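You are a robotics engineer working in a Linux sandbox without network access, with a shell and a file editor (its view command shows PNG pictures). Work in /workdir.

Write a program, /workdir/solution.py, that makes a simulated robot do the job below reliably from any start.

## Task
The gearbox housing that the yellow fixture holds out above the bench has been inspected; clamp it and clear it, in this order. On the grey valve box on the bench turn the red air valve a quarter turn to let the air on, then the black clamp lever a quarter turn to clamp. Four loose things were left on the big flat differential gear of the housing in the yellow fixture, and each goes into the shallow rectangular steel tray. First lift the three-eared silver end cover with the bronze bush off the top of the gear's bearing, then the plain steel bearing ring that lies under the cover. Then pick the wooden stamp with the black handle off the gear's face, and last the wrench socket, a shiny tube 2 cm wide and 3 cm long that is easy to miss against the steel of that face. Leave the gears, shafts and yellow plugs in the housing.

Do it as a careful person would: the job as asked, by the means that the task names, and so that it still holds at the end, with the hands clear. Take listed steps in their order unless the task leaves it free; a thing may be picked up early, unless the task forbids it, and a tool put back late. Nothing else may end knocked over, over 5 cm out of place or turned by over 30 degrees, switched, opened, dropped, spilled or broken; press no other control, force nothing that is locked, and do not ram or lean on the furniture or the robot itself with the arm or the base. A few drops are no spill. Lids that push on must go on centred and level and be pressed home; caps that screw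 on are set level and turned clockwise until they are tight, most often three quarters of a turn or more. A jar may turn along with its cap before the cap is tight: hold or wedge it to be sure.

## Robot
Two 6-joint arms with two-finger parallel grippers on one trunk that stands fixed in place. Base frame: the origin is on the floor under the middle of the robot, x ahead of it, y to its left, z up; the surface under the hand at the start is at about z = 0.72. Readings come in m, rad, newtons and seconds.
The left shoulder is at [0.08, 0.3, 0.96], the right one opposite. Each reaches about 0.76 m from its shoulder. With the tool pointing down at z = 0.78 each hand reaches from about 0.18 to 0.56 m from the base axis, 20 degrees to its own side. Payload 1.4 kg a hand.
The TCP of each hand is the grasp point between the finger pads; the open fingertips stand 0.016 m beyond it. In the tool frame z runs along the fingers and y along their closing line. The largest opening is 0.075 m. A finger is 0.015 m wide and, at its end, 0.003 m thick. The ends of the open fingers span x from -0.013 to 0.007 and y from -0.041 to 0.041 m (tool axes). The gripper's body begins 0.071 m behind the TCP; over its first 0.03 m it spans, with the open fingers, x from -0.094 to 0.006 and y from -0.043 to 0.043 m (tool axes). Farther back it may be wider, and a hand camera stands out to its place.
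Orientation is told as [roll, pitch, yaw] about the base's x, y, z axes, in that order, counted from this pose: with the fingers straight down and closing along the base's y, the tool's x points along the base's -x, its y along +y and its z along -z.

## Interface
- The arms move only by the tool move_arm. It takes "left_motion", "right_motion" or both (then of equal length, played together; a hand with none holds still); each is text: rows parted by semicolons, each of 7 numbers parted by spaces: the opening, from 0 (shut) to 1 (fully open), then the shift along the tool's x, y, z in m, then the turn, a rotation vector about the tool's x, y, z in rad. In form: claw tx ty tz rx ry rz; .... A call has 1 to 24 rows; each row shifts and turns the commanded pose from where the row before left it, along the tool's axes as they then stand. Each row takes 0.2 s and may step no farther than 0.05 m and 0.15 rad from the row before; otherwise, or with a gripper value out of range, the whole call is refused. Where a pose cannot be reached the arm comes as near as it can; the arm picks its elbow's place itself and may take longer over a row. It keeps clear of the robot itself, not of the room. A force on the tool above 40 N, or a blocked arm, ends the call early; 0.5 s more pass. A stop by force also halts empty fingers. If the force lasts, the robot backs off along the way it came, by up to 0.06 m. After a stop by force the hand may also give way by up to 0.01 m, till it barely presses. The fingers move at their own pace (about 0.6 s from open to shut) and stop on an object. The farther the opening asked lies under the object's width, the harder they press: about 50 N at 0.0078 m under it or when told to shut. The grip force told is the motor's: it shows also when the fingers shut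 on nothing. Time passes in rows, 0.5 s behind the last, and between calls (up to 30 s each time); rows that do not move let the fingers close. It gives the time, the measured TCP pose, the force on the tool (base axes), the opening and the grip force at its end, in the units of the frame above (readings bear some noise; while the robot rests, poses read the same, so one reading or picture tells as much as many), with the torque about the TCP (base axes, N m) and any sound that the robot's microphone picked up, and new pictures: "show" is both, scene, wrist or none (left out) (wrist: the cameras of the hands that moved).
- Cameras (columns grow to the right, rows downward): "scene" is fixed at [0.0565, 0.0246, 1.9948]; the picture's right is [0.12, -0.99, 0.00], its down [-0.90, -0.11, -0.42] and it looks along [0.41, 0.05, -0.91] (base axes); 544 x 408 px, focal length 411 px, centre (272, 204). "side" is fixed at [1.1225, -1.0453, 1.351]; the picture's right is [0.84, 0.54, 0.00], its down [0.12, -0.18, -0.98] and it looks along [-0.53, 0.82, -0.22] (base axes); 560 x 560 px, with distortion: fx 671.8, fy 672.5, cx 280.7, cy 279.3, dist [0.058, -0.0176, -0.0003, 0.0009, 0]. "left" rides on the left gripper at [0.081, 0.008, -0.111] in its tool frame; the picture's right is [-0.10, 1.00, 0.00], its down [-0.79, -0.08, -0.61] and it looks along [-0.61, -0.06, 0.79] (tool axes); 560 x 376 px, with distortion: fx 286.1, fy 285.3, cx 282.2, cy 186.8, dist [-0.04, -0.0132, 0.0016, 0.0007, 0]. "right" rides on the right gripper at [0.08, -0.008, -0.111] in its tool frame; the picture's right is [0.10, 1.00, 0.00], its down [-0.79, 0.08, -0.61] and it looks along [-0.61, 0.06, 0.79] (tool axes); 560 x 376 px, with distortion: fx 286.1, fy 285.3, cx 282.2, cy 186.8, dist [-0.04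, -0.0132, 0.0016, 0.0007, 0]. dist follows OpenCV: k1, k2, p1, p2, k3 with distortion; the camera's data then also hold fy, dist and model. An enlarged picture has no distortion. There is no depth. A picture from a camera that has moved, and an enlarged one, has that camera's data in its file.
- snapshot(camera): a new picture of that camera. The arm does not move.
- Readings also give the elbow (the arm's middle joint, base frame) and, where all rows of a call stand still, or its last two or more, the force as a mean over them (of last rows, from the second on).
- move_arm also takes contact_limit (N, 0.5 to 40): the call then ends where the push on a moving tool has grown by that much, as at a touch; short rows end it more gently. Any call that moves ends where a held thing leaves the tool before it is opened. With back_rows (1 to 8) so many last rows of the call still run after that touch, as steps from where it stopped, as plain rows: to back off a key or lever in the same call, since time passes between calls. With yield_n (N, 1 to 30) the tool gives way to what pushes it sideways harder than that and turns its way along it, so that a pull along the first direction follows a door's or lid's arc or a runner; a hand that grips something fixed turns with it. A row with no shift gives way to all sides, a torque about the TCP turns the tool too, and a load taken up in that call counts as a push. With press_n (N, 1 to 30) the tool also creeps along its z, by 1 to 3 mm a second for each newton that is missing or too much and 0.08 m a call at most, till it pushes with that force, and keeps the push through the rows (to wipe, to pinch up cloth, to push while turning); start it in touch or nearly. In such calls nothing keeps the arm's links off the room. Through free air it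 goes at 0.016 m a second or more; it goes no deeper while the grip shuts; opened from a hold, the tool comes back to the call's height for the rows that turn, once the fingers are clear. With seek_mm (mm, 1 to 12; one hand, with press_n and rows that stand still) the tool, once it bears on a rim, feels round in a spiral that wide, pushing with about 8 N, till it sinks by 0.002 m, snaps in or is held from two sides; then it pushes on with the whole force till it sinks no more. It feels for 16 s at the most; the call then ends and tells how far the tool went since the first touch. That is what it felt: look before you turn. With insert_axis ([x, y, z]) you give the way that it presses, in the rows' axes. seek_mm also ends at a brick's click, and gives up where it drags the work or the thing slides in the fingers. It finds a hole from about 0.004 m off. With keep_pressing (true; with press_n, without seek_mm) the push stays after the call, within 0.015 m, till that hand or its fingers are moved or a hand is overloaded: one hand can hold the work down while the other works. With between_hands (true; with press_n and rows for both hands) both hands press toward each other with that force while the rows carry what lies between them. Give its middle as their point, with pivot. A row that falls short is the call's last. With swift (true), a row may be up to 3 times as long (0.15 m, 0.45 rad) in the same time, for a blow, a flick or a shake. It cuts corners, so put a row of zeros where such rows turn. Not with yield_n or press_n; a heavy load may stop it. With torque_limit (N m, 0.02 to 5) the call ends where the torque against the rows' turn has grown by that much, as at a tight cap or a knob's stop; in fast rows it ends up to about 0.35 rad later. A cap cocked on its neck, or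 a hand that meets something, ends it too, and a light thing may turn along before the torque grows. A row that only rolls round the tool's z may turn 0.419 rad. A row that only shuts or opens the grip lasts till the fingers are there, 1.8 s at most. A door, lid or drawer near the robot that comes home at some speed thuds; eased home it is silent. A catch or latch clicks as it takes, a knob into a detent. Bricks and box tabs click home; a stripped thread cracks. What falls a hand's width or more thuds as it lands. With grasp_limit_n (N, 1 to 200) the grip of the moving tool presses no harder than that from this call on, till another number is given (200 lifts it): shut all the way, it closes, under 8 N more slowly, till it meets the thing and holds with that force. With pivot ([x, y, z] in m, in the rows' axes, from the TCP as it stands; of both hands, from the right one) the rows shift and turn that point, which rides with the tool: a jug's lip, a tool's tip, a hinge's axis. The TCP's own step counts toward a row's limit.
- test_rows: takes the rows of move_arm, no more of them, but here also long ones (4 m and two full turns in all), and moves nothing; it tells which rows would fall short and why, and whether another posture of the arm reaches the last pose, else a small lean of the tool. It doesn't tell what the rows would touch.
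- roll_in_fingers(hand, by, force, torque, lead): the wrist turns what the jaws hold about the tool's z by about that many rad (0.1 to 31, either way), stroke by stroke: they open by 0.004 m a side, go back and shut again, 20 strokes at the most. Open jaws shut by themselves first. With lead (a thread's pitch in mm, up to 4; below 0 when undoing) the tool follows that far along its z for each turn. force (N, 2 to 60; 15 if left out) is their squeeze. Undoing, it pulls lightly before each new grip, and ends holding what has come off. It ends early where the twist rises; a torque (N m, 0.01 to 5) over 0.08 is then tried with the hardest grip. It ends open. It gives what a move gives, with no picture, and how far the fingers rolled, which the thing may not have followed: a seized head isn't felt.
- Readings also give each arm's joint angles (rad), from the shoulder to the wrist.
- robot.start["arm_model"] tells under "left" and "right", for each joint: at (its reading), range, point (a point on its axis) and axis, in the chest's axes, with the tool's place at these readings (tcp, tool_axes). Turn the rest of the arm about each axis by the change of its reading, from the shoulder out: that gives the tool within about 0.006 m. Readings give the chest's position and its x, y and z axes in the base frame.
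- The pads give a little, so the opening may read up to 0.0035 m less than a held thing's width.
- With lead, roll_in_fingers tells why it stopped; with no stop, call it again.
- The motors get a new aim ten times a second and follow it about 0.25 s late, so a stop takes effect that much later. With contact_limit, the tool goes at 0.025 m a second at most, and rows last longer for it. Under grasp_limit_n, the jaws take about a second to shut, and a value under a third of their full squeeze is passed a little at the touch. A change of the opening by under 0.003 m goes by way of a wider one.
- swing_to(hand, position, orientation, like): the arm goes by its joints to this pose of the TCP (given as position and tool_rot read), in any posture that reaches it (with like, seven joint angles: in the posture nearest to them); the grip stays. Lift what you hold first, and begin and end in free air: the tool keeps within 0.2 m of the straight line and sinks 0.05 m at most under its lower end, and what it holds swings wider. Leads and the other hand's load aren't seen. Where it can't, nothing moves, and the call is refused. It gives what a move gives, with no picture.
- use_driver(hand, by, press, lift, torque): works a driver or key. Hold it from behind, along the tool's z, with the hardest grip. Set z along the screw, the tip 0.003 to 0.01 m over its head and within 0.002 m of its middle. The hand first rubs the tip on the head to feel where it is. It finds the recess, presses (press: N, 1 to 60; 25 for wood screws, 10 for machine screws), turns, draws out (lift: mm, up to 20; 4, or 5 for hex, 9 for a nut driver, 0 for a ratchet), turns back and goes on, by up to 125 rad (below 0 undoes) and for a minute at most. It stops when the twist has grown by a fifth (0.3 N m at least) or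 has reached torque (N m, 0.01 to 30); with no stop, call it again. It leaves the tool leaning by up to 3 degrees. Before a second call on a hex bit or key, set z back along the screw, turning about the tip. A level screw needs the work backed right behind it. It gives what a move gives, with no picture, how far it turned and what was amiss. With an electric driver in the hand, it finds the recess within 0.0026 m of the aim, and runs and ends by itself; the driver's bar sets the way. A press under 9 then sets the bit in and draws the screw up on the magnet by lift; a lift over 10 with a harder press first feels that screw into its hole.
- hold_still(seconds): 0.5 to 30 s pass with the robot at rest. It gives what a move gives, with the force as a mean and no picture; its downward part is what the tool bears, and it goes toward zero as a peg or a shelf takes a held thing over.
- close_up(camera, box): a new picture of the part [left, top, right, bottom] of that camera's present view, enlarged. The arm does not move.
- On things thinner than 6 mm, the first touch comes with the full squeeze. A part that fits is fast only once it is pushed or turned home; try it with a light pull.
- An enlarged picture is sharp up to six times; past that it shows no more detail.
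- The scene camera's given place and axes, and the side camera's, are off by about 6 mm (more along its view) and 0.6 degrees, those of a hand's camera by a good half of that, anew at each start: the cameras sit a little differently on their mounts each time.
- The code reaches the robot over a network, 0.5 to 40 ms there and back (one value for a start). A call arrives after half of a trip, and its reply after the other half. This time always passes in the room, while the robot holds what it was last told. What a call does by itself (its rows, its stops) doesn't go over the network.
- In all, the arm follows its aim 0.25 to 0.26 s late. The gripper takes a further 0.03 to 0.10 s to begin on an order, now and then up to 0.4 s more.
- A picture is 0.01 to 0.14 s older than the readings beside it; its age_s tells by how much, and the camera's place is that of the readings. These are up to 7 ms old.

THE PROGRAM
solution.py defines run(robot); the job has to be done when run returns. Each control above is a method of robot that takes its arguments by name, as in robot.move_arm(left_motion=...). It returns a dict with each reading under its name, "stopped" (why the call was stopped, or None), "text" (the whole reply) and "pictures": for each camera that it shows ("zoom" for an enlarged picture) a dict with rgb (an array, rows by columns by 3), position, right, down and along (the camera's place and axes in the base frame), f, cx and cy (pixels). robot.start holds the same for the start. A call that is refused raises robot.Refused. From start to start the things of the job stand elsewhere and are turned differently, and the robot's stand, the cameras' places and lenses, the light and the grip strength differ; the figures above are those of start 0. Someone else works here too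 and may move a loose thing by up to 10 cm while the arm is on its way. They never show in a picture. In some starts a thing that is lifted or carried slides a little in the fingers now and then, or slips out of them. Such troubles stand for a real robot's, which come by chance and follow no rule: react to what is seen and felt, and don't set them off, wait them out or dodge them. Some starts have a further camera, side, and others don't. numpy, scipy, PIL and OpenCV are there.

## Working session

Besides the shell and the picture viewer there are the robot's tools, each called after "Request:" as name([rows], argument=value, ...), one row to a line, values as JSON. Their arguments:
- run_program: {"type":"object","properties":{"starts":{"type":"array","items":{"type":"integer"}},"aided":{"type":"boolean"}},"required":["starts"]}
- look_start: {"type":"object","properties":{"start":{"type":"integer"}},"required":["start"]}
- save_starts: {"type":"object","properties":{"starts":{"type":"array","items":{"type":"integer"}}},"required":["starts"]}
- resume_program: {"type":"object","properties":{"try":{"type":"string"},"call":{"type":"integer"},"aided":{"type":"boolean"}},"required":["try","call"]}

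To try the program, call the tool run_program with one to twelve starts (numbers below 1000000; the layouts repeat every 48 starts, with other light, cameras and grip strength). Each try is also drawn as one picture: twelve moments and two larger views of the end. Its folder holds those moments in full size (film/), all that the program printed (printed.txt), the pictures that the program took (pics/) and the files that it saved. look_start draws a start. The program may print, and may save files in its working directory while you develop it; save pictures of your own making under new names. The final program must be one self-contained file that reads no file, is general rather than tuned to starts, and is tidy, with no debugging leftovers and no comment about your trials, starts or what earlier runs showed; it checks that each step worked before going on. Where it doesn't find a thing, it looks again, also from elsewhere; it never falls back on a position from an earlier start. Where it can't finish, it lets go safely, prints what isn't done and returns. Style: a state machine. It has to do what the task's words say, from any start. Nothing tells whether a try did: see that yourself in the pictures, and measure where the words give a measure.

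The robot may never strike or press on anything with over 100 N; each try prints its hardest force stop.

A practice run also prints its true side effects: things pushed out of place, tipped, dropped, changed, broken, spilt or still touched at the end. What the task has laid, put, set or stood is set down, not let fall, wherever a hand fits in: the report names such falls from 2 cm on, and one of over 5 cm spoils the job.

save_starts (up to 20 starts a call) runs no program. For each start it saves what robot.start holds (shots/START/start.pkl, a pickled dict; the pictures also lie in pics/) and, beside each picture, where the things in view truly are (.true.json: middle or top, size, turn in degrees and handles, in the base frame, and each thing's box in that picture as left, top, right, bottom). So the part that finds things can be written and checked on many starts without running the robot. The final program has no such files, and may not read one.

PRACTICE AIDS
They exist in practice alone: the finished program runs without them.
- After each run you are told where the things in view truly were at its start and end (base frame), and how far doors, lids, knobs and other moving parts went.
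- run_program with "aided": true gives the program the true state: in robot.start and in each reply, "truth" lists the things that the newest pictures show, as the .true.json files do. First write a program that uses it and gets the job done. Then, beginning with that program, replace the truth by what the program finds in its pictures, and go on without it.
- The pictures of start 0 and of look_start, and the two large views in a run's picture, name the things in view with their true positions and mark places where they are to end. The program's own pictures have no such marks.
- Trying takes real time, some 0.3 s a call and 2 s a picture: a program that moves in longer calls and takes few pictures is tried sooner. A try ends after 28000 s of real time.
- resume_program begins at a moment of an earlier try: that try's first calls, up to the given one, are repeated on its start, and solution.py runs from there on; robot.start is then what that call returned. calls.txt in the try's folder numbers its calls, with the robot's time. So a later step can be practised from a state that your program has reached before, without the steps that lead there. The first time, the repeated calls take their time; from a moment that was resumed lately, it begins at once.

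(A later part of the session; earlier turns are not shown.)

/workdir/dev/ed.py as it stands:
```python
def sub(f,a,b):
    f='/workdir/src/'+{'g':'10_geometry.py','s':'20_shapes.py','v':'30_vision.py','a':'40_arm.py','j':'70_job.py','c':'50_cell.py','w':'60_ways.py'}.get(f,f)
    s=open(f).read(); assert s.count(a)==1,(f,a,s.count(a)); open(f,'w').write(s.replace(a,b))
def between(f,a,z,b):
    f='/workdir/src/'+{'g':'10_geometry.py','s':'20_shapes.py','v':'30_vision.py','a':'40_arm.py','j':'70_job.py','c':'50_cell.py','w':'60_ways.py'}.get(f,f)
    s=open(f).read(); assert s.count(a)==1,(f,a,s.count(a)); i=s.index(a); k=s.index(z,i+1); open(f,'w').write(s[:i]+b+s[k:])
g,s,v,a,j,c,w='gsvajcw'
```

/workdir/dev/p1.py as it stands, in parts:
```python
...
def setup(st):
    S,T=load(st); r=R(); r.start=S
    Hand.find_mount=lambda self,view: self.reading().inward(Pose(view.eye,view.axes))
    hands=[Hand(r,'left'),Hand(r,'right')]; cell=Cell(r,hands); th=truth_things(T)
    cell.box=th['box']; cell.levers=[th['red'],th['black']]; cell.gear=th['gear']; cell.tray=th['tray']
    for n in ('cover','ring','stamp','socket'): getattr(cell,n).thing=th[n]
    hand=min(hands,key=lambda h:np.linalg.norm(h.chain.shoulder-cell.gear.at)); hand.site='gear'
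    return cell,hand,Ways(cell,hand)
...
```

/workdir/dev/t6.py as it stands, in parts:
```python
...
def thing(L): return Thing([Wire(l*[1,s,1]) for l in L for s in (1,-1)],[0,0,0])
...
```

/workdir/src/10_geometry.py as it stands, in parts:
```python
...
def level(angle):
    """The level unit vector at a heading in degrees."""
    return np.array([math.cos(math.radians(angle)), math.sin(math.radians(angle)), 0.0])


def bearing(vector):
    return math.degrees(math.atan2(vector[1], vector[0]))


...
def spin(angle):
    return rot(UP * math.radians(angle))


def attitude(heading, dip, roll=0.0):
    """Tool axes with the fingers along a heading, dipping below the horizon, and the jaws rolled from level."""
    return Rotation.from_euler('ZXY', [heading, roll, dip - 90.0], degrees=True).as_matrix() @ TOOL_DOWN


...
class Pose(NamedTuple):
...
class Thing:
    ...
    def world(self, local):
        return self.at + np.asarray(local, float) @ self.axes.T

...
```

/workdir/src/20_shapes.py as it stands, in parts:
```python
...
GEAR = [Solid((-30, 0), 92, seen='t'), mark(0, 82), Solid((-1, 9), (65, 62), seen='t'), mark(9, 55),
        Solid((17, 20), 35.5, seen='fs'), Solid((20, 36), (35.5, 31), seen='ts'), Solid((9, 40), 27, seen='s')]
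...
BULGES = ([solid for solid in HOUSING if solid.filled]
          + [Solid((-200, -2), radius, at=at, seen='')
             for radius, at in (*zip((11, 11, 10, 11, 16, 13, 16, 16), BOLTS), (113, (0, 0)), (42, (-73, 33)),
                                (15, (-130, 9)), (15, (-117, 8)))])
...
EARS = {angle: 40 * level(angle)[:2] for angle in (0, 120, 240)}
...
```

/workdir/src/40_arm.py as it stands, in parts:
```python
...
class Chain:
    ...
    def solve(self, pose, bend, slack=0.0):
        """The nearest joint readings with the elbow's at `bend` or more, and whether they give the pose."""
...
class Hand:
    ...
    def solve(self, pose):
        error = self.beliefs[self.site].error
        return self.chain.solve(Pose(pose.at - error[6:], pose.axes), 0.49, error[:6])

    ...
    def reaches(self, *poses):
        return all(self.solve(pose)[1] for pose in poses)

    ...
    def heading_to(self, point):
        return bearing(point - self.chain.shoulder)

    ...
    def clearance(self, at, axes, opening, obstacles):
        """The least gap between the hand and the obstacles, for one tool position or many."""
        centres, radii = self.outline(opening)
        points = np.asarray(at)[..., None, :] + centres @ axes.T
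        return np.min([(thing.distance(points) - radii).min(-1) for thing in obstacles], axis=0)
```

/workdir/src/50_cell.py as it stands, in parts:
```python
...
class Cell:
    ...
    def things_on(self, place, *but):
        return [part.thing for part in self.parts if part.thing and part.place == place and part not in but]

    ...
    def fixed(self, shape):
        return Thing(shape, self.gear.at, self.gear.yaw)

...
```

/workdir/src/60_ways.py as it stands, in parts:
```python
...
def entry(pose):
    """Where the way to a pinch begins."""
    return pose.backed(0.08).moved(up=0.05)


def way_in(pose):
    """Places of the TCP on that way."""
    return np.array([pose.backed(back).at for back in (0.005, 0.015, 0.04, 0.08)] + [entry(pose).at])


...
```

```bash
cd /workdir; cat src/40_arm.py
```

```text
# ---------------------------------------------------------------- the arms

MOST_ROWS = 24  # of one call


class Trouble(Exception):
    """A step did not work out."""


class Chain:
    """The joints of one arm, to tell beforehand which poses it reaches."""

    def __init__(self, start, side):
        model = start['arm_model'][side]
        chest, origin = np.array(start['chest axes'], float).T, np.array(start['chest position'], float)
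        self.free = [k for k, (low, high) in enumerate(model['range']) if high > low]
        self.at = np.array(model['at'])[self.free]
        self.low, self.high = np.array(model['range'])[self.free].T + [[0.04], [-0.04]]
        self.high[3] = min(self.high[3], 1.25)  # bent farther, the gripper can meet the wrist
        self.points = np.array(model['point'])[self.free] @ chest.T + origin
        self.axes = np.array(model['axis'])[self.free] @ chest.T
        self.tool = Pose(chest @ model['tcp'] + origin, squared(chest @ np.array(model['tool_axes']).T))
        self.shoulder = self.points[1]

    def forward(self, angles):
        """The tool's pose and its Jacobian."""
        turn, shift, points, axes = np.eye(3), np.zeros(3), [], []
        for point, axis, change in zip(self.points, self.axes, angles - self.at):
            points.append(turn @ point + shift)
            axes.append(turn @ axis)
            joint = rot(axis * change)
            turn, shift = turn @ joint, turn @ (point - joint @ point) + shift
        tool = Pose(turn @ self.tool.at + shift, turn @ self.tool.axes)
        return tool, np.vstack([np.cross(axes, tool.at - np.array(points)).T, np.transpose(axes)])

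    def solve(self, pose, bend, slack=0.0):
        """The nearest joint readings with the elbow's at `bend` or more, and whether they give the pose."""
        angles, low, scale = self.at, np.r_[self.low[:2], bend, self.low[3:]], np.repeat([1, 0.2], 3)
        for _ in range(25):
            tool, jacobian = self.forward(angles + slack)
            miss = np.r_[pose.at - tool.at, cv2.Rodrigues(pose.axes @ tool.axes.T)[0].ravel()] * scale
            if np.linalg.norm(miss) < 5e-4:
                return angles, True
            jacobian *= scale[:, None]
            step = jacobian.T @ np.linalg.solve(jacobian @ jacobian.T + 1e-5 * np.eye(6), miss)
            angles = np.clip(angles + step / max(1, np.abs(step).max() / 0.4), low, self.high)
        return angles, False


class Belief:
    """A Kalman filter for how a hand truly stands at one site.

    It holds how far each joint is off its reading, and how far the site is off where the scene camera puts it."""
    SPREAD = np.r_[np.radians([0.8, 0.8, 1.0, 4.0, 1.5, 1.2]), 0.007, 0.007, 0.005]
    DRIFT = np.r_[np.radians([0.07, 0.07, 0.1, 0.3, 0.25, 0.25]), 0.0005, 0.0005, 0.0005]

    def __init__(self):
        self.error, self.doubt, self.angles = np.zeros(9), np.diag(self.SPREAD ** 2), None

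    def drift(self, angles):
        if self.angles is not None:
            self.doubt += np.diag(self.DRIFT ** 2) * (1 + 6 * np.linalg.norm(angles - self.angles))
        self.angles = angles

    def learn(self, jacobian, move, information):
        expected = jacobian @ self.doubt @ jacobian.T
        gain = self.doubt @ jacobian.T @ np.linalg.inv(expected)
        self.error += gain @ move
        self.doubt -= gain @ (expected - np.linalg.inv(np.linalg.inv(expected) + information)) @ gain.T


class Hand:
    """One arm. Its poses are true ones: the readings plus an error that the hand's camera measures."""

    def __init__(self, robot, side):
        self.robot, self.side, self.reply = robot, side, robot.start
        self.outward = 1 if side == 'left' else -1
        self.chain = Chain(robot.start, side)
        self.command = self.reading()
        self.claw, self.laden, self.adrift = 1.0, False, False
        self.site, self.beliefs = None, collections.defaultdict(Belief)
        self.camera = View(robot.start['pictures'][side])
        self.mount = self.find_mount(self.camera)

    def find_mount(self, view):
        """Where the camera sits on the hand, from its picture of the open fingers."""
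        view = view.placed(self.reading().inward(Pose(view.eye, view.axes)))
        fit = Fit(Sketch(view, [Thing(OPEN_FINGERS, np.zeros(3))]), view.eye, 0.013 * np.eye(6), 3000)
        return fit.undone(Pose(view.eye, view.axes)) if fit.edges > 0.35 else Pose(view.eye, view.axes)

    def reading(self):
        turn = Rotation.from_euler('xyz', self.reply[self.side + '_tool_rot']).as_matrix()
        return Pose(np.array(self.reply[self.side + '_position'], float), turn @ TOOL_DOWN)

    def angles(self):
        return np.array(self.reply[self.side + '_joint angles'])[self.chain.free]

    def error_at(self, angles):
        """The tool's true pose at some joint readings, in the axes of the pose that is read there."""
        error = self.beliefs[self.site].error
        true = self.chain.forward(angles + error[:6])[0]
        return self.chain.forward(angles)[0].inward(Pose(true.at + error[6:], true.axes))

    def pose(self):
        return self.reading().outward(self.error_at(self.angles()))

    def solve(self, pose):
        error = self.beliefs[self.site].error
        return self.chain.solve(Pose(pose.at - error[6:], pose.axes), 0.49, error[:6])

    def as_read(self, pose):
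        return pose.outward(self.error_at(self.solve(pose)[0]).inward(Pose(np.zeros(3), np.eye(3))))

    def width(self):
        return self.reply[self.side + '_grip_width']

    def lag(self):
        return np.linalg.norm(self.command.at - self.reading().at)

    def reaches(self, *poses):
        return all(self.solve(pose)[1] for pose in poses)

    def within_reach(self, command):
        """A commanded pose, with the fingers as much flatter as keeps the elbow from straightening."""
        poses = [Pose(command.at, command.axes @ rot([0, -tilt, 0])) for tilt in np.arange(0, 0.35, 0.01)]
        return next((pose for pose in poses if self.chain.solve(pose, 0.44)[1]), command)

    def heading_to(self, point):
        return bearing(point - self.chain.shoulder)

    def steepest(self, at, heading, dips):
        """The pose at a point with the first of the dips that the arm can take."""
        poses = [Pose(at, attitude(heading, dip)) for dip in dips]
        return next((pose for pose in poses if self.reaches(pose)), poses[-1])

    def send(self, rows, **options):
        """Play rows. Gives how many of them ran, since a row that is out of reach ends the call."""
        text = '; '.join(' '.join('%.5f' % value for value in (self.claw, *row)) for row in rows)
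        self.reply = self.robot.move_arm(**{self.side + '_motion': text}, **options)
        stopped, short = self.reply['stopped'], re.search(r'out of reach.*?row (\d+)', self.reply['text'])
        for row in rows:
            self.command = self.command.outward(Pose(row[:3], rot(row[3:])))
        sagging = self.laden and self.lag() < 0.06
        if stopped or short:
            self.command, self.adrift = self.reading(), True
        if stopped and not (sagging and 'blocked' in stopped):
            raise Trouble('the %s arm %s' % (self.side, stopped))
        return int(short[1]) if short else len(rows)

    def anchor(self):
        """Command the present pose outright, if a call that ended early has left the commanded one in doubt."""
        if self.adrift:
            self.command, self.adrift = self.reading(), False
            at, turn, angles = (self.reply[self.side + key] for key in ('_position', '_tool_rot', '_joint angles'))
            with contextlib.suppress(self.robot.Refused):
                self.reply = self.robot.swing_to(hand=self.side, position=at, orientation=turn, like=angles)

    def steps(self, goals, pace):
        """Poses on straight lines from the commanded one through the goals, gently at both ends of each call."""
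        knots = [self.command, *goals]
        turns = [rotvec(a.axes.T @ b.axes) for a, b in zip(knots, goals)]
        run = np.cumsum([0] + [max(np.linalg.norm(b.at - a.at), np.linalg.norm(turn) / 3, 1e-6)
                               for a, b, turn in zip(knots, goals, turns)])
        count = math.ceil(run[-1] / pace * MOST_ROWS / (MOST_ROWS - 1)) + 1
        strides = np.where(np.arange(1, count + 1) % MOST_ROWS < 2, 1, 2)
        strides[-1] = 1
        places = np.interp(np.cumsum(strides) / strides.sum() * run[-1], run, np.arange(len(knots)))
        return [Pose(knots[k].at + (place - k) * (knots[k + 1].at - knots[k].at),
                     knots[k].axes @ rot((place - k) * turns[k]))
                for place, k in zip(places, np.minimum(places.astype(int), len(turns) - 1))]

    def round_trunk(self, poses):
        """The steps of a way, led out ahead of the trunk and back again where the hand would meet it."""
        shifts = np.outer(np.arange(0, 0.13, 0.005), [1, 0, 0.5])
        needs = [np.argmax(self.clearance(at + shifts, axes, self.width(), [TRUNK]) > -0.002) for at, axes in poses]
        extra = max(needs) // 2
        poses, needs = [self.command] * extra + poses + poses[-1:] * extra, [0] * extra + needs + needs[-1:] * extra
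        order = np.arange(len(poses))
        ramped = np.max(needs - 2 * np.abs(order - order[:, None]), axis=1)
        return [Pose(at + shift, axes) for (at, axes), shift in zip(poses, shifts[ramped])]

    def follow(self, goals, pace, lead=0.03, **options):
        """Go through the goals, leading the command by what the soft joints now trail it, up to lead (m)."""
        if not self.laden:
            self.anchor()
        reading = self.reading()
        lag = np.r_[self.command.at - reading.at, rotvec(self.command.axes @ reading.axes.T)]
        lag *= min(1.0, lead / (np.linalg.norm(lag[:3]) + 1e-9))
        goals = [self.within_reach(Pose(at + lag[:3], rot(lag[3:]) @ axes)) for at, axes in map(self.as_read, goals)]
        poses = self.round_trunk(self.steps(goals, pace))
        for _ in range(8):
            rows = [before.inward(pose) for before, pose in zip([self.command, *poses], poses[:MOST_ROWS])]
            poses = poses[self.send([np.r_[row.at, rotvec(row.axes)] for row in rows], **options):]
            if not poses:
                return
            poses = self.steps(poses[1:] or poses, pace)
        raise Trouble('the way is beyond the reach of the %s arm' % self.side)

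    def travel(self, *goals, **options):
        self.follow(goals, 0.02 if self.laden else 0.035, **options)

    def creep(self, *goals, **options):
        self.follow(goals, 0.008, **options)

    def aim(self, point):
        """Bring the TCP in line with a point by the wrist alone, whose joints stick the least."""
        for _ in range(4):
            angles = self.chain.solve(self.command, 0.3)[0]
            tool, jacobian = self.chain.forward(angles)
            turn = np.linalg.lstsq(jacobian[:3, 3:5], point - self.pose().at, rcond=None)[0]
            size = np.linalg.norm(jacobian[:3, 3:5] @ turn)
            if size < 0.002:
                return
            angles = angles + np.r_[0, 0, 0, turn * min(1.0, 0.008 / size), 0]
            row = tool.inward(self.chain.forward(angles)[0])
            self.send([np.r_[row.at, rotvec(row.axes)], np.zeros(6)])

    def stroke(self, way):
        """Come down to a way and push along it until its end, a firm stop, or a lever that snaps free; then rise."""
        places = np.array([pose.at for pose in way])
        self.travel(way[0].moved(up=0.065))
        self.creep(way[0].moved(up=0.04))
        self.creep(way[0])
        for _ in range(30):
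            gaps = np.linalg.norm((places - self.pose().at)[:, :2], axis=1)
            left = len(way) - 1 - gaps.argmin()
            if left == 0 or gaps.min() > 0.010 or self.lag() > (0.028 if left < 12 else 0.088):
                break
            self.creep(way[min(gaps.argmin() + 6, len(way) - 1)], lead=0.09)
        self.creep(self.pose(), lead=0.0)
        self.travel(self.pose().moved(up=0.06), lead=0.0)

    def open_to(self, width):
        self.claw = min(width / FULL_OPENING, 1.0)
        self.send(np.zeros((3, 6)), grasp_limit_n=200)

    def share_in_view(self, pose, points):
        return self.camera.placed(pose.outward(self.mount)).shows(points, 20).mean()

    def look(self):
        self.reply = self.robot.hold_still(seconds=0.5)
        return self.blinded(View(self.robot.snapshot(camera=self.side)['pictures'][self.side]))

    def blinded(self, view):
        """The hand's view in its true place, less what the fingers and the gripper's body hide."""
        fingers = self.outline(self.width())[0][:8 * len(FINGER_SECTIONS)]
        view.blind = [view.placed(self.mount).pixels(points)
                      for points in (fingers[fingers[:, 1] > 0], fingers[fingers[:, 1] < 0], GRIPPER_BODY)]
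        return view.placed(self.pose().outward(self.mount))

    def register(self, things, others=()):
        """Look at known things, which others may hide, and learn the hand's error from them. Gives the view."""
        view, belief = self.look(), self.beliefs[self.site]
        first = belief.angles is None
        belief.drift(self.angles())
        jacobian = np.c_[self.chain.forward(self.angles())[1], np.eye(6, 3)]
        spread = 2.5 * np.linalg.cholesky(jacobian @ belief.doubt @ jacobian.T)
        start = self.pose()

        def search(*rough):
            pose = start
            for share, samples, border, most in (rough, (0.3, 1000, 4, 600)):
                sketch = Sketch(view.placed(pose.outward(self.mount)), things, others, border, most)
                fit = Fit(sketch, pose.at, share * spread, samples, 0.02 * share)
                pose = fit.undone(pose)
            return pose, fit

        found, fit = likeliest([search(share, 30000, -50, 200) for share in (0.8, 1, 1.3)] if first
                               else [search(1, 4000, -5, 200)])
        if fit.edges < (0.24 if first else 0.2):
            del self.beliefs[self.site]
            raise Trouble('the %s hand does not recognise what is before it' % self.side)
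        move = np.r_[found.at - start.at, rotvec(found.axes @ start.axes.T)]
        belief.learn(jacobian, move, fit.sketch.information(found.at))
        return view.placed(self.pose().outward(self.mount))

    def bulk(self):
        """Balls (centre, radius) that hold the whole arm."""
        tool = self.pose()
        joints = [self.chain.shoulder, self.reply[self.side + '_elbow'], tool.point(WRIST), tool.backed(0.04).at]
        balls = [(centre, 0.085) for a, b in zip(joints, joints[1:]) for centre in np.linspace(a, b, 8)]
        return [*balls, (tool.point(self.mount.at), 0.05)]

    def outline(self, opening):
        """Balls (centres in the tool's axes, radii) that stand for the fingers, the body and the camera."""
        balls = [(x, side * (opening * 500 + y), z, 1.5)
                 for z, upper, thick in FINGER_SECTIONS for side in (1, -1)
                 for x, y in ((5, 1.5), (5, thick - 1.5), (upper / 2, thick - 1.5), (upper + 1.5, 1.5))]
        balls += [(x, y, z, 6) for x in (0, -45, -88) for y in (-50, -25, 0, 25, 50) for z in (-72, -100)]
        balls += [(-40, 0, z, 40) for z in (-140, -180, -220)]
        balls += [(x, 9 * self.outward, z, radius)
                  for x, z, radius in ((20, -121, 8), (38, -121, 8), (56, -121, 8), (88, -121, 10), (82, -115, 13))]
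        balls += [(x, y * self.outward, z, 2) for x, z in ((100, -123), (89, -109), (86, -134)) for y in (1, 9, 17)]
        balls = np.array(balls) / 1000.0
        return balls[:, :3], balls[:, 3]

    def clearance(self, at, axes, opening, obstacles):
        """The least gap between the hand and the obstacles, for one tool position or many."""
        centres, radii = self.outline(opening)
        points = np.asarray(at)[..., None, :] + centres @ axes.T
        return np.min([(thing.distance(points) - radii).min(-1) for thing in obstacles], axis=0)
```

```bash
cd /workdir; cat src/50_cell.py; cat dev/b4.py; cat dev/p1.py
```

```text
# ---------------------------------------------------------------- where things are

SURE = 0.45  # the likeness from which a fallen part is taken to be itself


class Pinch(NamedTuple):
    """A place to hold a fallen part by, in millimetres about its axis, which recurs every so many degrees."""
    radius: float
    z: float
    width: float
    closing: tuple = (1, 0, 0)  # the line of the jaws: outward, round the axis, along it
    every: int = 15

    def opening(self):
        return min(self.width / 1000 + 0.024, FULL_OPENING)


@dataclass(eq=False)
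class Part:
    """A loose thing to be cleared. Lengths are in metres."""
    name: str
    shape: list
    tips: float          # height of the fingertips above its foot, to take it off the gear
    past: float          # how far they must be past its middle, or the jaws squeeze it out
    opening: float       # of the jaws as they come in for that
    widths: tuple        # least and most between the jaws when they hold it so
    corner: tuple        # of the tray that it goes to
    runs_on: float       # ahead of the fingers, as it swings flat there
    rests: list          # the ways that it can lie after a fall, each a tilt and a twist in degrees
    leans: list          # and, roughly, lean on something
    pinches: list
    place: str = 'gear'  # or 'astray', 'tray'
    thing: Thing = None  # as it was last seen
    stood: Thing = None  # as it last stood on the gear
    missed: list = field(default_factory=list)     # headings from which taking or laying it failed
    searches: list = field(default_factory=list)   # whether each found it
    ruled_out: list = field(default_factory=list)  # what was mistaken for it, or could not be got at


class Cell:
    """What the cameras have shown of the work place."""

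    def __init__(self, robot, hands):
        self.robot, self.hands = robot, hands
        self.cover = Part('end cover', COVER, 0.019, 0.004, 0.045, (0.028, 0.033), (1, 1), 0.008,
                          [(0, 0), (180, 0), (138, 22), (138, 98)], list(product((22, 48, 158), (0, 60))),
                          [Pinch(0, 25, 29), Pinch(0, 14, 54), Pinch(25, 4, 20), Pinch(24, 9.5, 19, (0, 0, 1)),
                           Pinch(41, 4, 18, (0, 1, 0), 120)])
        self.ring = Part('bearing ring', RING, -0.003, 0.0, 0.075, (0.063, 0.071), (-1, -1), 0.007,
                         [(0, 0), (180, 0)], [(22, 0), (158, 0)],
                         [Pinch(30, 8, 9), Pinch(0, 8, 68.6)])
        self.stamp = Part('stamp', STAMP, 0.041, 0.003, 0.050, (0.010, 0.028), (1, -1), -0.004,
                          [(0, 0), (103, 0), (91, 90)], [(25, 0), (25, 90), (65, 0), (65, 90), (115, 90)],
                          [Pinch(0, 57, 26), Pinch(0, 31, 14)])
        self.socket = Part('socket', SOCKET, 0.011, 0.004, 0.042, (0.016, 0.031), (-1, 1), 0.0,
                           [(0, 0), (85, 0)], [],
                           [Pinch(0, 14, 19), Pinch(0, 14, 28, (0, 0, 1))])
        self.parts = [self.cover, self.ring, self.stamp, self.socket]
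        self.gear = self.box = self.tray = self.levers = None
        self.scene = View(robot.start['pictures']['scene'])
        self.backdrop = np.full(self.scene.rgb.shape, np.nan)

    def next_part(self):
        return next((part for part in self.parts if part.place in ('gear', 'astray')), None)

    def things_on(self, place, *but):
        return [part.thing for part in self.parts if part.thing and part.place == place and part not in but]

    def accounted_for(self, part):
        return self.things_on('tray') + part.ruled_out

    def fixed(self, shape):
        return Thing(shape, self.gear.at, self.gear.yaw)

    def in_tray(self, thing):
        return (np.abs(self.tray.local(thing.hull())[:, :2]) < TRAY[0].half + TRAY[0].radius + 0.002).all()

    # ---- pictures

    def snapshot(self, camera):
        return View(self.robot.snapshot(camera=camera)['pictures'][camera])

    def overview(self):
        self.scene = self.snapshot('scene')
        return self.scene

    def views(self):
        """The overview, and then what each other camera shows."""
        yield self.scene
        yield from (self.snapshot(camera) for camera in self.robot.start['pictures'] if camera != 'scene')

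    def close_up(self, point, radius):
        scene = self.scene
        half = radius * scene.f / np.linalg.norm(point - scene.eye) * scene.size / scene.size[1]
        corner = np.clip(scene.pixels(point) - half, 0, scene.size - 2 * half)
        box = [int(value) for value in (*corner, *(corner + 2 * half))]
        return View(self.robot.close_up(camera='scene', box=box)['pictures']['zoom'])

    def bare_detail(self):
        """The detail of the overview, with no numbers where the arms are."""
        arms = self.scene.covered(ball for hand in self.hands for ball in hand.bulk())
        return np.where(arms[..., None], np.nan, self.scene.detail())

    def keep_backdrop(self):
        """Note how the work place looks, wherever the arms do not hide it."""
        now = self.bare_detail()
        self.backdrop = np.where(np.isnan(now), self.backdrop, now)

    def changes(self, part):
        """Spots on the bench where something of a part's size has come into the overview, the plainest first."""
        scene, now = self.scene, self.bare_detail()
        fresh = np.abs(now - self.backdrop)
        change = np.minimum(fresh, np.abs(now)) - 0.5 * cv2.dilate(np.nan_to_num(abs(self.backdrop)), np.ones((3, 3)))
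        change = np.clip(np.nan_to_num(change.max(2)) - 3 * np.nanmedian(fresh), 0, 0.06)
        known = [(at + UP * 0.01, size + 0.01) for at, size in map(Thing.footprint, self.accounted_for(part))]
        change[scene.covered(known + [(point, 0.009) for point in Sketch(scene, [self.tray]).pairs[:, 0]])] = 0
        size = Thing(part.shape, UP).footprint()[1] * scene.f / np.linalg.norm(self.tray.at - scene.eye)
        change = cv2.GaussianBlur(change, (0, 0), 0.75 * size + 1)
        rows, columns = np.nonzero((change > 0.005) & (change == cv2.dilate(change, np.ones((9, 9)))))
        for pixel in np.c_[columns, rows][np.argsort(-change[rows, columns])]:
            low, high = (scene.on_plane(pixel, z) - UP * 0.01 for z in (BENCH_Z + 0.01, FACE_Z))
            if self.fixed(BENCH).distance(low) < 0.01 < min(self.box.distance(low), self.fixed(BULGES).distance(high)):
                yield low

    # ---- finding things: each tells whether it did

    def find_box(self, view):
        found = []
        for pixel in patches(view.tint_map('red') > 0.5)[:8]:
            box = Thing(VALVE_BOX, view.on_plane(pixel, BENCH_Z + BOX_HEIGHT + 0.025) - UP * 0.025)
            things = [box, Thing(lever('red'), box.at, -90), Thing(lever('black'), box.world(BLACK_PIVOT))]
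            found.append(seek(view, things, 0.035, 100, samples=5000))
        if not found:
            return False
        things, _ = likeliest(found)
        view = self.close_up(things[0].world([0.02, -0.09, 0]), 0.16)
        (self.box, *self.levers), fit = seek(view, things, 0.02, 8, samples=10000)
        return fit.edges > 0.38

    def find_gear(self, view):
        at = np.array([0.6, 0.0, FACE_Z])
        things = [Thing(GEAR, at), Thing(RING, at + UP * SEAT), Thing(COVER[:3], at + UP * (SEAT + 0.016))]
        things, _ = seek(view, things, (0.3, 0.6), samples=40000)
        view = self.close_up(things[0].at, 0.17)
        (gear, ring, cover), _ = seek(view, things, 0.02, samples=4000)
        (housing,), fit = seek(view, [Thing(HOUSING, gear.at, self.box.yaw)], 0.002, 10, [gear], 1000)
        self.gear = Thing(GEAR + HOUSING, gear.at, housing.yaw)
        self.ring.thing = self.ring.stood = ring
        self.cover.thing = self.cover.stood = Thing(COVER, cover.at)
        return fit.edges > 0.35

    def find_tray(self, view):
        """Anywhere on the bench at first, and later near where it was; what lies in it has gone along."""
        old = self.tray or Thing(TRAY, [0.42, 0, BENCH_Z])
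        reach, samples = (0.12, 20000) if self.tray else ((0.3, 0.6), 100000)
        (tray,), _ = seek(view, [old], reach, 90, samples=samples)
        (tray,), fit = seek(self.close_up(tray.at, 0.16), [tray], 0.015, 5, [TRUNK], 4000)
        if fit.edges < 0.48:
            return False
        self.tray = Thing(TRAY, tray.at, old.yaw + wrap(2 * (tray.yaw - old.yaw)) / 2)
        for part in self.parts:
            if part.place == 'tray':
                part.thing = part.thing.swung(old.at, self.tray.yaw - old.yaw).shifted(tray.at - old.at)
        return True

    def find_on_gear(self, part, view):
        """Standing on the gear: where it was last, or else anywhere on the face."""
        others = self.things_on('gear', part, self.socket)
        if part is self.socket:
            at, clearness = odd_spot(view, self.gear, others)
            if clearness > 1.2:
                part.thing = part.stood = Thing(SOCKET, at)
            return clearness > 1.2

        def on_face(points):
            return np.abs(np.linalg.norm(points - self.gear.at, axis=1) - 0.078) < 0.016

        def stands_near(guess):
            (thing,), fit = likeliest(seek(view, [guess.swung(guess.at, turn)], 0.008, swing, [self.gear, *others])
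                                      for turn in ((0, 30, 60, 90) if part is self.cover else (0,)))
            if fit.edges > 0.38:
                part.thing = part.stood = thing
            return fit.edges > 0.38

        swing = 0 if part is self.ring else 15
        if part.thing and stands_near(part.thing):
            return True
        return part is self.stamp and stands_near(
            seek(view, [Thing(STAMP, self.gear.at)], 0.094, 90, samples=200000, allowed=on_face)[0][0])

    def recognise(self, view, part, spot, reach):
        taken = [thing.plinth(30) for thing in self.accounted_for(part)]
        return recognise(view, part, spot, reach, [self.box, self.fixed(GEAR + BLUE_TRAY), *taken])

    def leaning_ring(self, view):
        """How the ring would lean on its bearing after sliding off it, and how well that fits the view."""
        slant = Thing(RING, self.gear.at + [0.023, 0, 0.033], rot([0, math.radians(41), 0]))
        others = [self.gear, *self.things_on('gear', self.ring)]
        (thing,), fit = likeliest(seek(view, [slant.swung(self.gear.at, angle)], 0.005, 8, others, 500, tilt=4)
                                  for angle in range(0, 360, 20))
        return thing, fit.edges

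    def find_fallen(self, part, spots):
        """Any way up, round the likeliest of some spots. Each has a reach, and a wide one holds more look-alikes.

        A doubtful likeness does not count while the part may still stand on the gear, and calls for a nearer look."""
        found, most = None, SURE if part.thing is part.stood and not part.searches else 0.37
        for spot, reach in spots:
            view = self.close_up(spot, reach + 0.06)
            fits = [self.recognise(view, part, spot, reach)]
            if part is self.ring and spot[2] > HIGH_UP:
                fits.append(self.leaning_ring(view))
            thing, score = max(fits, key=lambda pair: pair[1])
            if score - 0.8 * reach > most:
                found, most = thing, score - 0.8 * reach
            if most > 0.55:
                break
        if found:
            part.thing, part.place = found, 'tray' if most > SURE and self.in_tray(found) else 'astray'
        return found is not None
from p1 import *
for st in (33,4):
  for e in (0,2,3.5,5,6.5):
    cell,hand,w=setup(st); hand.beliefs['gear'].error=np.r_[np.radians([0,-.14*e,-.14*e,-.72*e,0,0]),-0.003-0.0046*e,0,0.002]
    out=[]
    def d(g):
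        p=g.pose; return '%s h%+.0f d%.0f b%.0f m%.1f gap%.1f e%.2f pull%.0f sl%d'%(g.part.name[-5:],p.heading(),-np.degrees(np.arcsin(p.axes[2,2])),1000*(p.point(FINGERTIP)-g.part.thing.at)@level(p.heading()),g.merit*1000,1000*hand.clearance(*p,g.opening,[cell.fixed(BULGES)]),hand.solve(p)[0][2],g.pull*1000,g.slide)
    g=w.plan_grip(cell.cover); out.append(d(g))
    if g.pull:
        cell.cover.thing=cell.cover.thing.shifted(-level(g.pose.heading())*g.pull); out.append(d(w.plan_grip(cell.cover)))
    cell.cover.place='tray'; cell.stamp.thing=cell.stamp.thing.swung(cell.gear.at,28); out.append(d(best(w.grips(cell.ring))))
    print(st,e,' | '.join(out),flush=True)
from lib import *
class R: pass
def setup(st):
    S,T=load(st); r=R(); r.start=S
    Hand.find_mount=lambda self,view: self.reading().inward(Pose(view.eye,view.axes))
    hands=[Hand(r,'left'),Hand(r,'right')]; cell=Cell(r,hands); th=truth_things(T)
    cell.box=th['box']; cell.levers=[th['red'],th['black']]; cell.gear=th['gear']; cell.tray=th['tray']
    for n in ('cover','ring','stamp','socket'): getattr(cell,n).thing=th[n]
    hand=min(hands,key=lambda h:np.linalg.norm(h.chain.shoulder-cell.gear.at)); hand.site='gear'
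    return cell,hand,Ways(cell,hand)
def desc(g,cell,hand):
    if g.pose is None: return 'none'
    h,d,_=angles_of(g.pose.axes); return 'h%+4.0f d%2.0f m%5.1f'%(h-hand.heading_to(g.part.thing.at),d,g.merit*1000)
if __name__=='__main__':
  import sys
  for st in range(int(sys.argv[1]),48,2):
    cell,hand,w=setup(st); t=time.time()
    out=[desc(w.plan_grip(cell.cover),cell,hand)]; cell.cover.place='tray'
    out+=[desc(w.plan_grip(cell.ring),cell,hand),desc(w.plan_grip(cell.ring,cell.stamp),cell,hand),desc(w.plan_grip(cell.stamp),cell,hand)]
    d=cell.gear.at-hand.chain.shoulder
    print('%2d'%st,hand.side[0],'dist %.0f'%(1000*np.hypot(*d[:2])),'stamp at %+4.0f'%wrap(bearing(cell.stamp.thing.at-cell.gear.at)-bearing(-d)),' | '.join(out),'%.0fs'%(time.time()-t),flush=True)
```

```bash
cd /workdir/dev; export PYTHONPATH=.:$PYTHONPATH; cat lib.py | head -40; cat > b5.py <<'E'
from p1 import *
for st in (33,4):
  for e in (0,3.5,6.5):
    cell,hand,w=setup(st); hand.beliefs['gear'].error=np.r_[np.radians([0,-.14*e,-.14*e,-.72*e,0,0]),-0.003-0.0046*e,0,0.002]
    cover=cell.cover; ring=cell.ring.thing
    straight, opening = hand.heading_to(ring.at), 0.026
    pull = 0.013 + (cover.thing.at - ring.at) @ level(straight)
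    ear = min((cover.thing.world(np.r_[at, 4] / 1000) for at in EARS.values()), key=level(straight).dot)
    print(st,e,'straight',straight,'pull',pull,'ear',(ear-ring.at)*1000, 'cover',(cover.thing.at-ring.at)*1000, 'ear bearing', bearing(ring.at-ear))
    near = [cell.fixed(GEAR + BULGES), *cell.things_on('gear', cover, cell.ring)]
    for swing, roll in product(range(-30, 31, 10), (90, -90)):
        axes = attitude(straight + swing, 2) @ spin(roll)
        places = ear - np.outer(np.arange(0.011, 0.018, 0.001), axes[:, 2])
        cl=hand.clearance(places, axes, opening, [ring])
        free = cl > 0.001
        pose = Pose(places[free.argmax()], axes)
        room = [round(1000*hand.clearance(way_in(pose), axes, opening, [n]).min(),1) for n in near]
        print('  ',swing,roll,np.round(cl*1000,1),room,hand.reaches(pose),hand.reaches(entry(pose)),np.round(hand.solve(pose)[0],2))
E
python b5.py | head -60
```

```text
import glob as _g
for _f in sorted(_g.glob('/workdir/src/*.py')): exec(compile(open(_f).read(),_f,'exec'))
from util import load,loadpic,sheet
import glob,time,pickle,json
np.set_printoptions(suppress=True,linewidth=200,precision=4)
def draw(view,pairs,s=1,flip=False,col=(255,0,0),im=None,txt=None):
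    if im is None: im=cv2.resize(view.rgb,None,fx=s,fy=s,interpolation=cv2.INTER_CUBIC) if s!=1 else view.rgb.copy()
    if pairs is not None and len(pairs):
      for u,v in np.rint((view.pixels(pairs[:,0])+0.5)*s-0.5).astype(int):
        if 0<=u<im.shape[1] and 0<=v<im.shape[0]: im[v,u]=col; im[v,max(u-1,0)]=col
    if flip: im=im[::-1,::-1].copy()
    if txt: cv2.putText(im,txt,(4,16),0,0.5,(255,255,0),1,cv2.LINE_AA)
    return im
def truth_things(T):
    g=np.array(T['bearing outer ring']['centre']); yaw=T['bearing outer ring']['yaw']+90
    gear=Thing(GEAR+HOUSING,[g[0],g[1],FACE_Z],yaw)
    foot=lambda n:[*T[n]['centre'][:2],T[n]['foot_top_z'][0]]
    return dict(gear=gear,ring=Thing(RING,foot('bearing outer ring')),cover=Thing(COVER,foot('bearing end cover')),
      stamp=Thing(STAMP,foot('inspection stamp'),T['inspection stamp']['yaw']),socket=Thing(SOCKET,foot('socket')),
      tray=Thing(TRAY,foot('steel drip tray'),T['steel drip tray']['yaw']),box=Thing(VALVE_BOX,T['red air valve']['pivot'],yaw),
      red=Thing(lever('red'),T['red air valve']['pivot'],yaw-90),black=Thing(lever('black'),T['black clamp lever']['pivot'],yaw))

def show(view,things,s=1,flip=False,txt=None,others=()):
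    return draw(view,Sketch(view,things,others,0,3000).pairs,s,flip,txt=txt)

SH={'COVER':COVER,'RING':RING,'STAMP':STAMP,'SOCKET':SOCKET,'TRAY':TRAY,'VALVE_BOX':VALVE_BOX,'gear':GEAR+HOUSING,'red':lever('red'),'black':lever('black')}
def loadlook(f):
    L=pickle.load(open(f,'rb')); rgb=cv2.imdecode(L['jpg'],1)
    a=L['axes']; v=View(dict(position=L['eye'],right=a[:,0],down=a[:,1],along=a[:,2],f=L['f'],cx=L['centre'][0]+.5,cy=L['centre'][1]+.5,rgb=rgb))
    L['view']=v; L['th']=[Thing(SH[n],at,yaw) for n,at,yaw in L['things']]; L['names']=[t[0] for t in L['things']]; L['file']=f
    return L
def crop(view,things,box,s,txt=None):
    im=show(view,things,s); x0,y0,x1,y1=box; im=im[y0*s:y1*s,x0*s:x1*s][::-1,::-1].copy()
    if txt: cv2.putText(im,txt,(4,16),0,0.5,(255,255,0),1,cv2.LINE_AA)
    return im
33 0 straight -4.873231677151284 pull 0.016244009559302462 ear [-17.     31.641  20.   ] cover [ 3. -3. 16.] ear bearing -61.75187060943088
   -30 90 [-3.2 -3.8 -3.7 -2.8 -1.8 -0.9  0.1] [np.float64(8.2), np.float64(43.9), np.float64(3.7)] True True [-0.11  0.35  1.38 -0.11  0.86 -1.6 ]
   -30 -90 [-3.  -3.9 -3.3 -2.3 -1.4 -0.4  0.5] [np.float64(8.3), np.float64(65.9), np.float64(5.8)] True True [-0.24  0.64  0.94  0.04  0.72  1.53]
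   -20 90 [-2.9 -3.7 -3.4 -3.8 -2.9 -2.  -1.1] [np.float64(7.3), np.float64(36.0), np.float64(6.2)] True True [-0.04  0.3   1.45 -0.14  1.1  -1.59]
   -20 -90 [-2.5 -3.3 -3.9 -3.1 -2.2 -1.3 -0.4] [np.float64(7.5), np.float64(60.5), np.float64(3.7)] True True [-0.2   0.5   1.16 -0.05  0.93  1.54]
   -10 90 [-3.6 -3.7 -3.8 -3.4 -3.9 -3.1 -2.3] [np.float64(6.4), np.float64(25.5), np.float64(3.7)] True True [ 0.04  0.29  1.47 -0.15  1.35 -1.58]
   -10 -90 [-2.2 -2.9 -3.6 -3.7 -3.  -2.2 -1.4] [np.float64(6.8), np.float64(53.5), np.float64(3.7)] True True [-0.15  0.4   1.31 -0.1   1.16  1.56]
   0 90 [-3.1 -3.3 -3.9 -3.9 -3.5 -4.  -3.5] [np.float64(5.7), np.float64(11.3), np.float64(3.7)] True True [ 0.11  0.31  1.44 -0.14  1.6  -1.57]
   0 -90 [-2.1 -2.7 -3.3 -3.9 -3.6 -3.  -2.3] [np.float64(6.2), np.float64(45.4), np.float64(3.9)] True True [-0.09  0.33  1.4  -0.13  1.39  1.56]
   10 90 [-3.3 -3.8 -3.8 -4.1 -3.3 -3.1 -3.7] [np.float64(5.2), np.float64(-2.5), np.float64(3.7)] True True [ 0.18  0.36  1.37 -0.12  1.84 -1.56]
   10 -90 [-2.7 -2.6 -3.  -3.5 -3.9 -3.7 -3.2] [np.float64(5.7), np.float64(34.9), np.float64(4.6)] True True [-0.02  0.3   1.45 -0.14  1.64  1.57]
   20 90 [-3.4 -3.6 -4.1 -3.9 -3.7 -3.3 -3. ] [np.float64(4.4), np.float64(-5.8), np.float64(8.2)] True True [ 0.24  0.44  1.26 -0.08  2.07 -1.55]
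   20 -90 [-3.6 -3.3 -3.  -3.3 -3.5 -3.8 -4. ] [np.float64(5.3), np.float64(24.4), np.float64(3.7)] True True [ 0.05  0.29  1.46 -0.15  1.89  1.58]
   30 90 [-3.9 -3.9 -3.9 -3.9 -3.8 -3.7 -3.6] [np.float64(3.9), np.float64(-7.2), np.float64(14.8)] True True [ 0.28  0.55  1.09 -0.02  2.29 -1.54]
   30 -90 [-3.7 -3.9 -4.  -3.8 -3.5 -3.4 -3.5] [np.float64(5.0), np.float64(13.7), np.float64(4.5)] True True [ 0.13  0.32  1.43 -0.13  2.14  1.59]
33 3.5 straight -4.873231677151284 pull 0.016244009559302462 ear [-17.     31.641  20.   ] cover [ 3. -3. 16.] ear bearing -61.75187060943088
   -30 90 [-3.2 -3.8 -3.7 -2.8 -1.8 -0.9  0.1] [np.float64(8.2), np.float64(43.9), np.float64(3.7)] True True [-0.1   0.42  1.3  -0.04  0.86 -1.6 ]
   -30 -90 [-3.  -3.9 -3.3 -2.3 -1.4 -0.4  0.5] [np.float64(8.3), np.float64(65.9), np.float64(5.8)] True True [-0.23  0.75  0.79  0.15  0.73  1.53]
   -20 90 [-2.9 -3.7 -3.4 -3.8 -2.9 -2.  -1.1] [np.float64(7.3), np.float64(36.0), np.float64(6.2)] True True [-0.03  0.38  1.37 -0.07  1.1  -1.59]
   -20 -90 [-2.5 -3.3 -3.9 -3.1 -2.2 -1.3 -0.4] [np.float64(7.5), np.float64(60.5), np.float64(3.7)] True True [-0.2   0.59  1.05  0.04  0.94  1.55]
   -10 90 [-3.6 -3.7 -3.8 -3.4 -3.9 -3.1 -2.3] [np.float64(6.4), np.float64(25.5), np.float64(3.7)] True True [ 0.04  0.36  1.39 -0.08  1.35 -1.58]
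   -10 -90 [-2.2 -2.9 -3.6 -3.7 -3.  -2.2 -1.4] [np.float64(6.8), np.float64(53.5), np.float64(3.7)] True True [-0.15  0.48  1.22 -0.03  1.16  1.56]
   0 90 [-3.1 -3.3 -3.9 -3.9 -3.5 -4.  -3.5] [np.float64(5.7), np.float64(11.3), np.float64(3.7)] True True [ 0.11  0.38  1.36 -0.08  1.6  -1.57]
   0 -90 [-2.1 -2.7 -3.3 -3.9 -3.6 -3.  -2.3] [np.float64(6.2), np.float64(45.4), np.float64(3.9)] True True [-0.09  0.41  1.32 -0.06  1.4   1.56]
   10 90 [-3.3 -3.8 -3.8 -4.1 -3.3 -3.1 -3.7] [np.float64(5.2), np.float64(-2.5), np.float64(3.7)] True True [ 0.18  0.43  1.29 -0.05  1.84 -1.56]
   10 -90 [-2.7 -2.6 -3.  -3.5 -3.9 -3.7 -3.2] [np.float64(5.7), np.float64(34.9), np.float64(4.6)] True True [-0.02  0.37  1.38 -0.08  1.64  1.57]
   20 90 [-3.4 -3.6 -4.1 -3.9 -3.7 -3.3 -3. ] [np.float64(4.4), np.float64(-5.8), np.float64(8.2)] True True [ 0.23  0.52  1.16 -0.01  2.07 -1.55]
   20 -90 [-3.6 -3.3 -3.  -3.3 -3.5 -3.8 -4. ] [np.float64(5.3), np.float64(24.4), np.float64(3.7)] True True [ 0.05  0.36  1.38 -0.08  1.89  1.58]
   30 90 [-3.9 -3.9 -3.9 -3.9 -3.8 -3.7 -3.6] [np.float64(3.9), np.float64(-7.2), np.float64(14.8)] True True [ 0.27  0.64  0.97  0.07  2.28 -1.54]
   30 -90 [-3.7 -3.9 -4.  -3.8 -3.5 -3.4 -3.5] [np.float64(5.0), np.float64(13.7), np.float64(4.5)] True True [ 0.12  0.39  1.35 -0.06  2.13  1.59]
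33 6.5 straight -4.873231677151284 pull 0.016244009559302462 ear [-17.     31.641  20.   ] cover [ 3. -3. 16.] ear bearing -61.75187060943088
   -30 90 [-3.2 -3.8 -3.7 -2.8 -1.8 -0.9  0.1] [np.float64(8.2), np.float64(43.9), np.float64(3.7)] True True [-0.1   0.49  1.22  0.02  0.86 -1.6 ]
   -30 -90 [-3.  -3.9 -3.3 -2.3 -1.4 -0.4  0.5] [np.float64(8.3), np.float64(65.9), np.float64(5.8)] True True [-0.23  0.87  0.59  0.28  0.74  1.53]
   -20 90 [-2.9 -3.7 -3.4 -3.8 -2.9 -2.  -1.1] [np.float64(7.3), np.float64(36.0), np.float64(6.2)] True True [-0.03  0.44  1.29 -0.01  1.1  -1.59]
   -20 -90 [-2.5 -3.3 -3.9 -3.1 -2.2 -1.3 -0.4] [np.float64(7.5), np.float64(60.5), np.float64(3.7)] True True [-0.19  0.67  0.94  0.12  0.95  1.55]
   -10 90 [-3.6 -3.7 -3.8 -3.4 -3.9 -3.1 -2.3] [np.float64(6.4), np.float64(25.5), np.float64(3.7)] True True [ 0.04  0.43  1.31 -0.02  1.35 -1.58]
   -10 -90 [-2.2 -2.9 -3.6 -3.7 -3.  -2.2 -1.4] [np.float64(6.8), np.float64(53.5), np.float64(3.7)] True True [-0.14  0.55  1.13  0.04  1.17  1.56]
   0 90 [-3.1 -3.3 -3.9 -3.9 -3.5 -4.  -3.5] [np.float64(5.7), np.float64(11.3), np.float64(3.7)] True True [ 0.11  0.45  1.29 -0.01  1.59 -1.57]
   0 -90 [-2.1 -2.7 -3.3 -3.9 -3.6 -3.  -2.3] [np.float64(6.2), np.float64(45.4), np.float64(3.9)] True True [-0.09  0.48  1.24  0.    1.4   1.56]
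   10 90 [-3.3 -3.8 -3.8 -4.1 -3.3 -3.1 -3.7] [np.float64(5.2), np.float64(-2.5), np.float64(3.7)] True True [ 0.17  0.5   1.2   0.01  1.83 -1.56]
   10 -90 [-2.7 -2.6 -3.  -3.5 -3.9 -3.7 -3.2] [np.float64(5.7), np.float64(34.9), np.float64(4.6)] True True [-0.02  0.44  1.3  -0.02  1.64  1.57]
   20 90 [-3.4 -3.6 -4.1 -3.9 -3.7 -3.3 -3. ] [np.float64(4.4), np.float64(-5.8), np.float64(8.2)] True True [ 0.22  0.59  1.06  0.07  2.06 -1.55]
   20 -90 [-3.6 -3.3 -3.  -3.3 -3.5 -3.8 -4. ] [np.float64(5.3), np.float64(24.4), np.float64(3.7)] True True [ 0.05  0.43  1.31 -0.02  1.89  1.58]
   30 90 [-3.9 -3.9 -3.9 -3.9 -3.8 -3.7 -3.6] [np.float64(3.9), np.float64(-7.2), np.float64(14.8)] True True [ 0.27  0.73  0.84  0.16  2.28 -1.54]
   30 -90 [-3.7 -3.9 -4.  -3.8 -3.5 -3.4 -3.5] [np.float64(5.0), np.float64(13.7), np.float64(4.5)] True True [ 0.12  0.46  1.27 -0.    2.13  1.59]
4 0 straight -0.11516724090288229 pull 0.016006024078137338 ear [-17.     31.641  20.   ] cover [ 3. -3. 16.] ear bearing -61.75187060943088
   -30 90 [-3.  -3.9 -3.9 -3.3 -2.4 -1.4 -0.5] [np.float64(7.7), np.float64(40.2), np.float64(4.2)] True True [-0.19  0.35  1.38 -0.11  0.86 -1.6 ]
   -30 -90 [-2.7 -3.6 -3.6 -2.7 -1.8 -0.9  0.1] [np.float64(7.9), np.float64(63.8), np.float64(3.9)] True True [-0.32  0.64  0.94  0.04  0.72  1.53]
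   -20 90 [-3.4 -3.6 -3.6 -3.9 -3.4 -2.6 -1.7] [np.float64(6.9), np.float64(31.8), np.float64(4.4)] True True [-0.12  0.3   1.45 -0.14  1.1  -1.59]
   -20 -90 [-2.3 -3.1 -3.9 -3.4 -2.6 -1.7 -0.9] [np.float64(7.2), np.float64(57.6), np.float64(3.7)] True True [-0.29  0.5   1.16 -0.05  0.93  1.54]
   -10 90 [-2.7 -3.4 -3.9 -3.2 -3.8 -3.6 -2.9] [np.float64(6.1), np.float64(18.6), np.float64(3.7)] True True [-0.04  0.29  1.46 -0.15  1.35 -1.58]
   -10 -90 [-2.1 -2.8 -3.4 -4.  -3.3 -2.6 -1.9] [np.float64(6.5), np.float64(49.6), np.float64(3.7)] True True [-0.24  0.4   1.31 -0.1   1.16  1.56]
   0 90 [-3.7 -3.9 -3.8 -3.6 -3.5 -3.9 -4. ] [np.float64(5.5), np.float64(5.4), np.float64(3.7)] True True [ 0.03  0.31  1.44 -0.14  1.6  -1.57]
   0 -90 [-2.2 -2.6 -3.1 -3.7 -3.9 -3.4 -2.8] [np.float64(5.9), np.float64(40.5), np.float64(5.9)] True True [-0.17  0.34  1.4  -0.13  1.39  1.56]
   10 90 [-3.3 -3.5 -3.8 -3.8 -3.5 -3.9 -3.5] [np.float64(4.7), np.float64(-7.8), np.float64(5.0)] True True [ 0.1   0.36  1.37 -0.12  1.84 -1.56]
   10 -90 [-3.2 -2.7 -3.  -3.4 -3.7 -4.  -3.6] [np.float64(5.5), np.float64(29.9), np.float64(3.7)] True True [-0.1   0.3   1.45 -0.14  1.64  1.57]
   20 90 [-3.7 -3.8 -3.9 -3.9 -3.7 -4.1 -3.7] [np.float64(4.3), np.float64(-4.3), np.float64(11.6)] True True [ 0.16  0.44  1.26 -0.08  2.07 -1.55]
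   20 -90 [-4.  -3.8 -3.4 -3.2 -3.4 -3.6 -3.8] [np.float64(5.1), np.float64(19.6), np.float64(3.7)] True True [-0.03  0.29  1.46 -0.15  1.89  1.58]
   30 90 [-3.6 -4.2 -3.8 -3.9 -3.9 -3.9 -3.9] [np.float64(2.7), np.float64(-10.4), np.float64(17.4)] True True [ 0.2   0.55  1.08 -0.02  2.29 -1.54]
   30 -90 [-3.5 -3.5 -3.6 -3.8 -4.  -4.  -3.8] [np.float64(4.9), np.float64(6.2), np.float64(6.5)] True True [ 0.05  0.32  1.43 -0.13  2.14  1.59]
```

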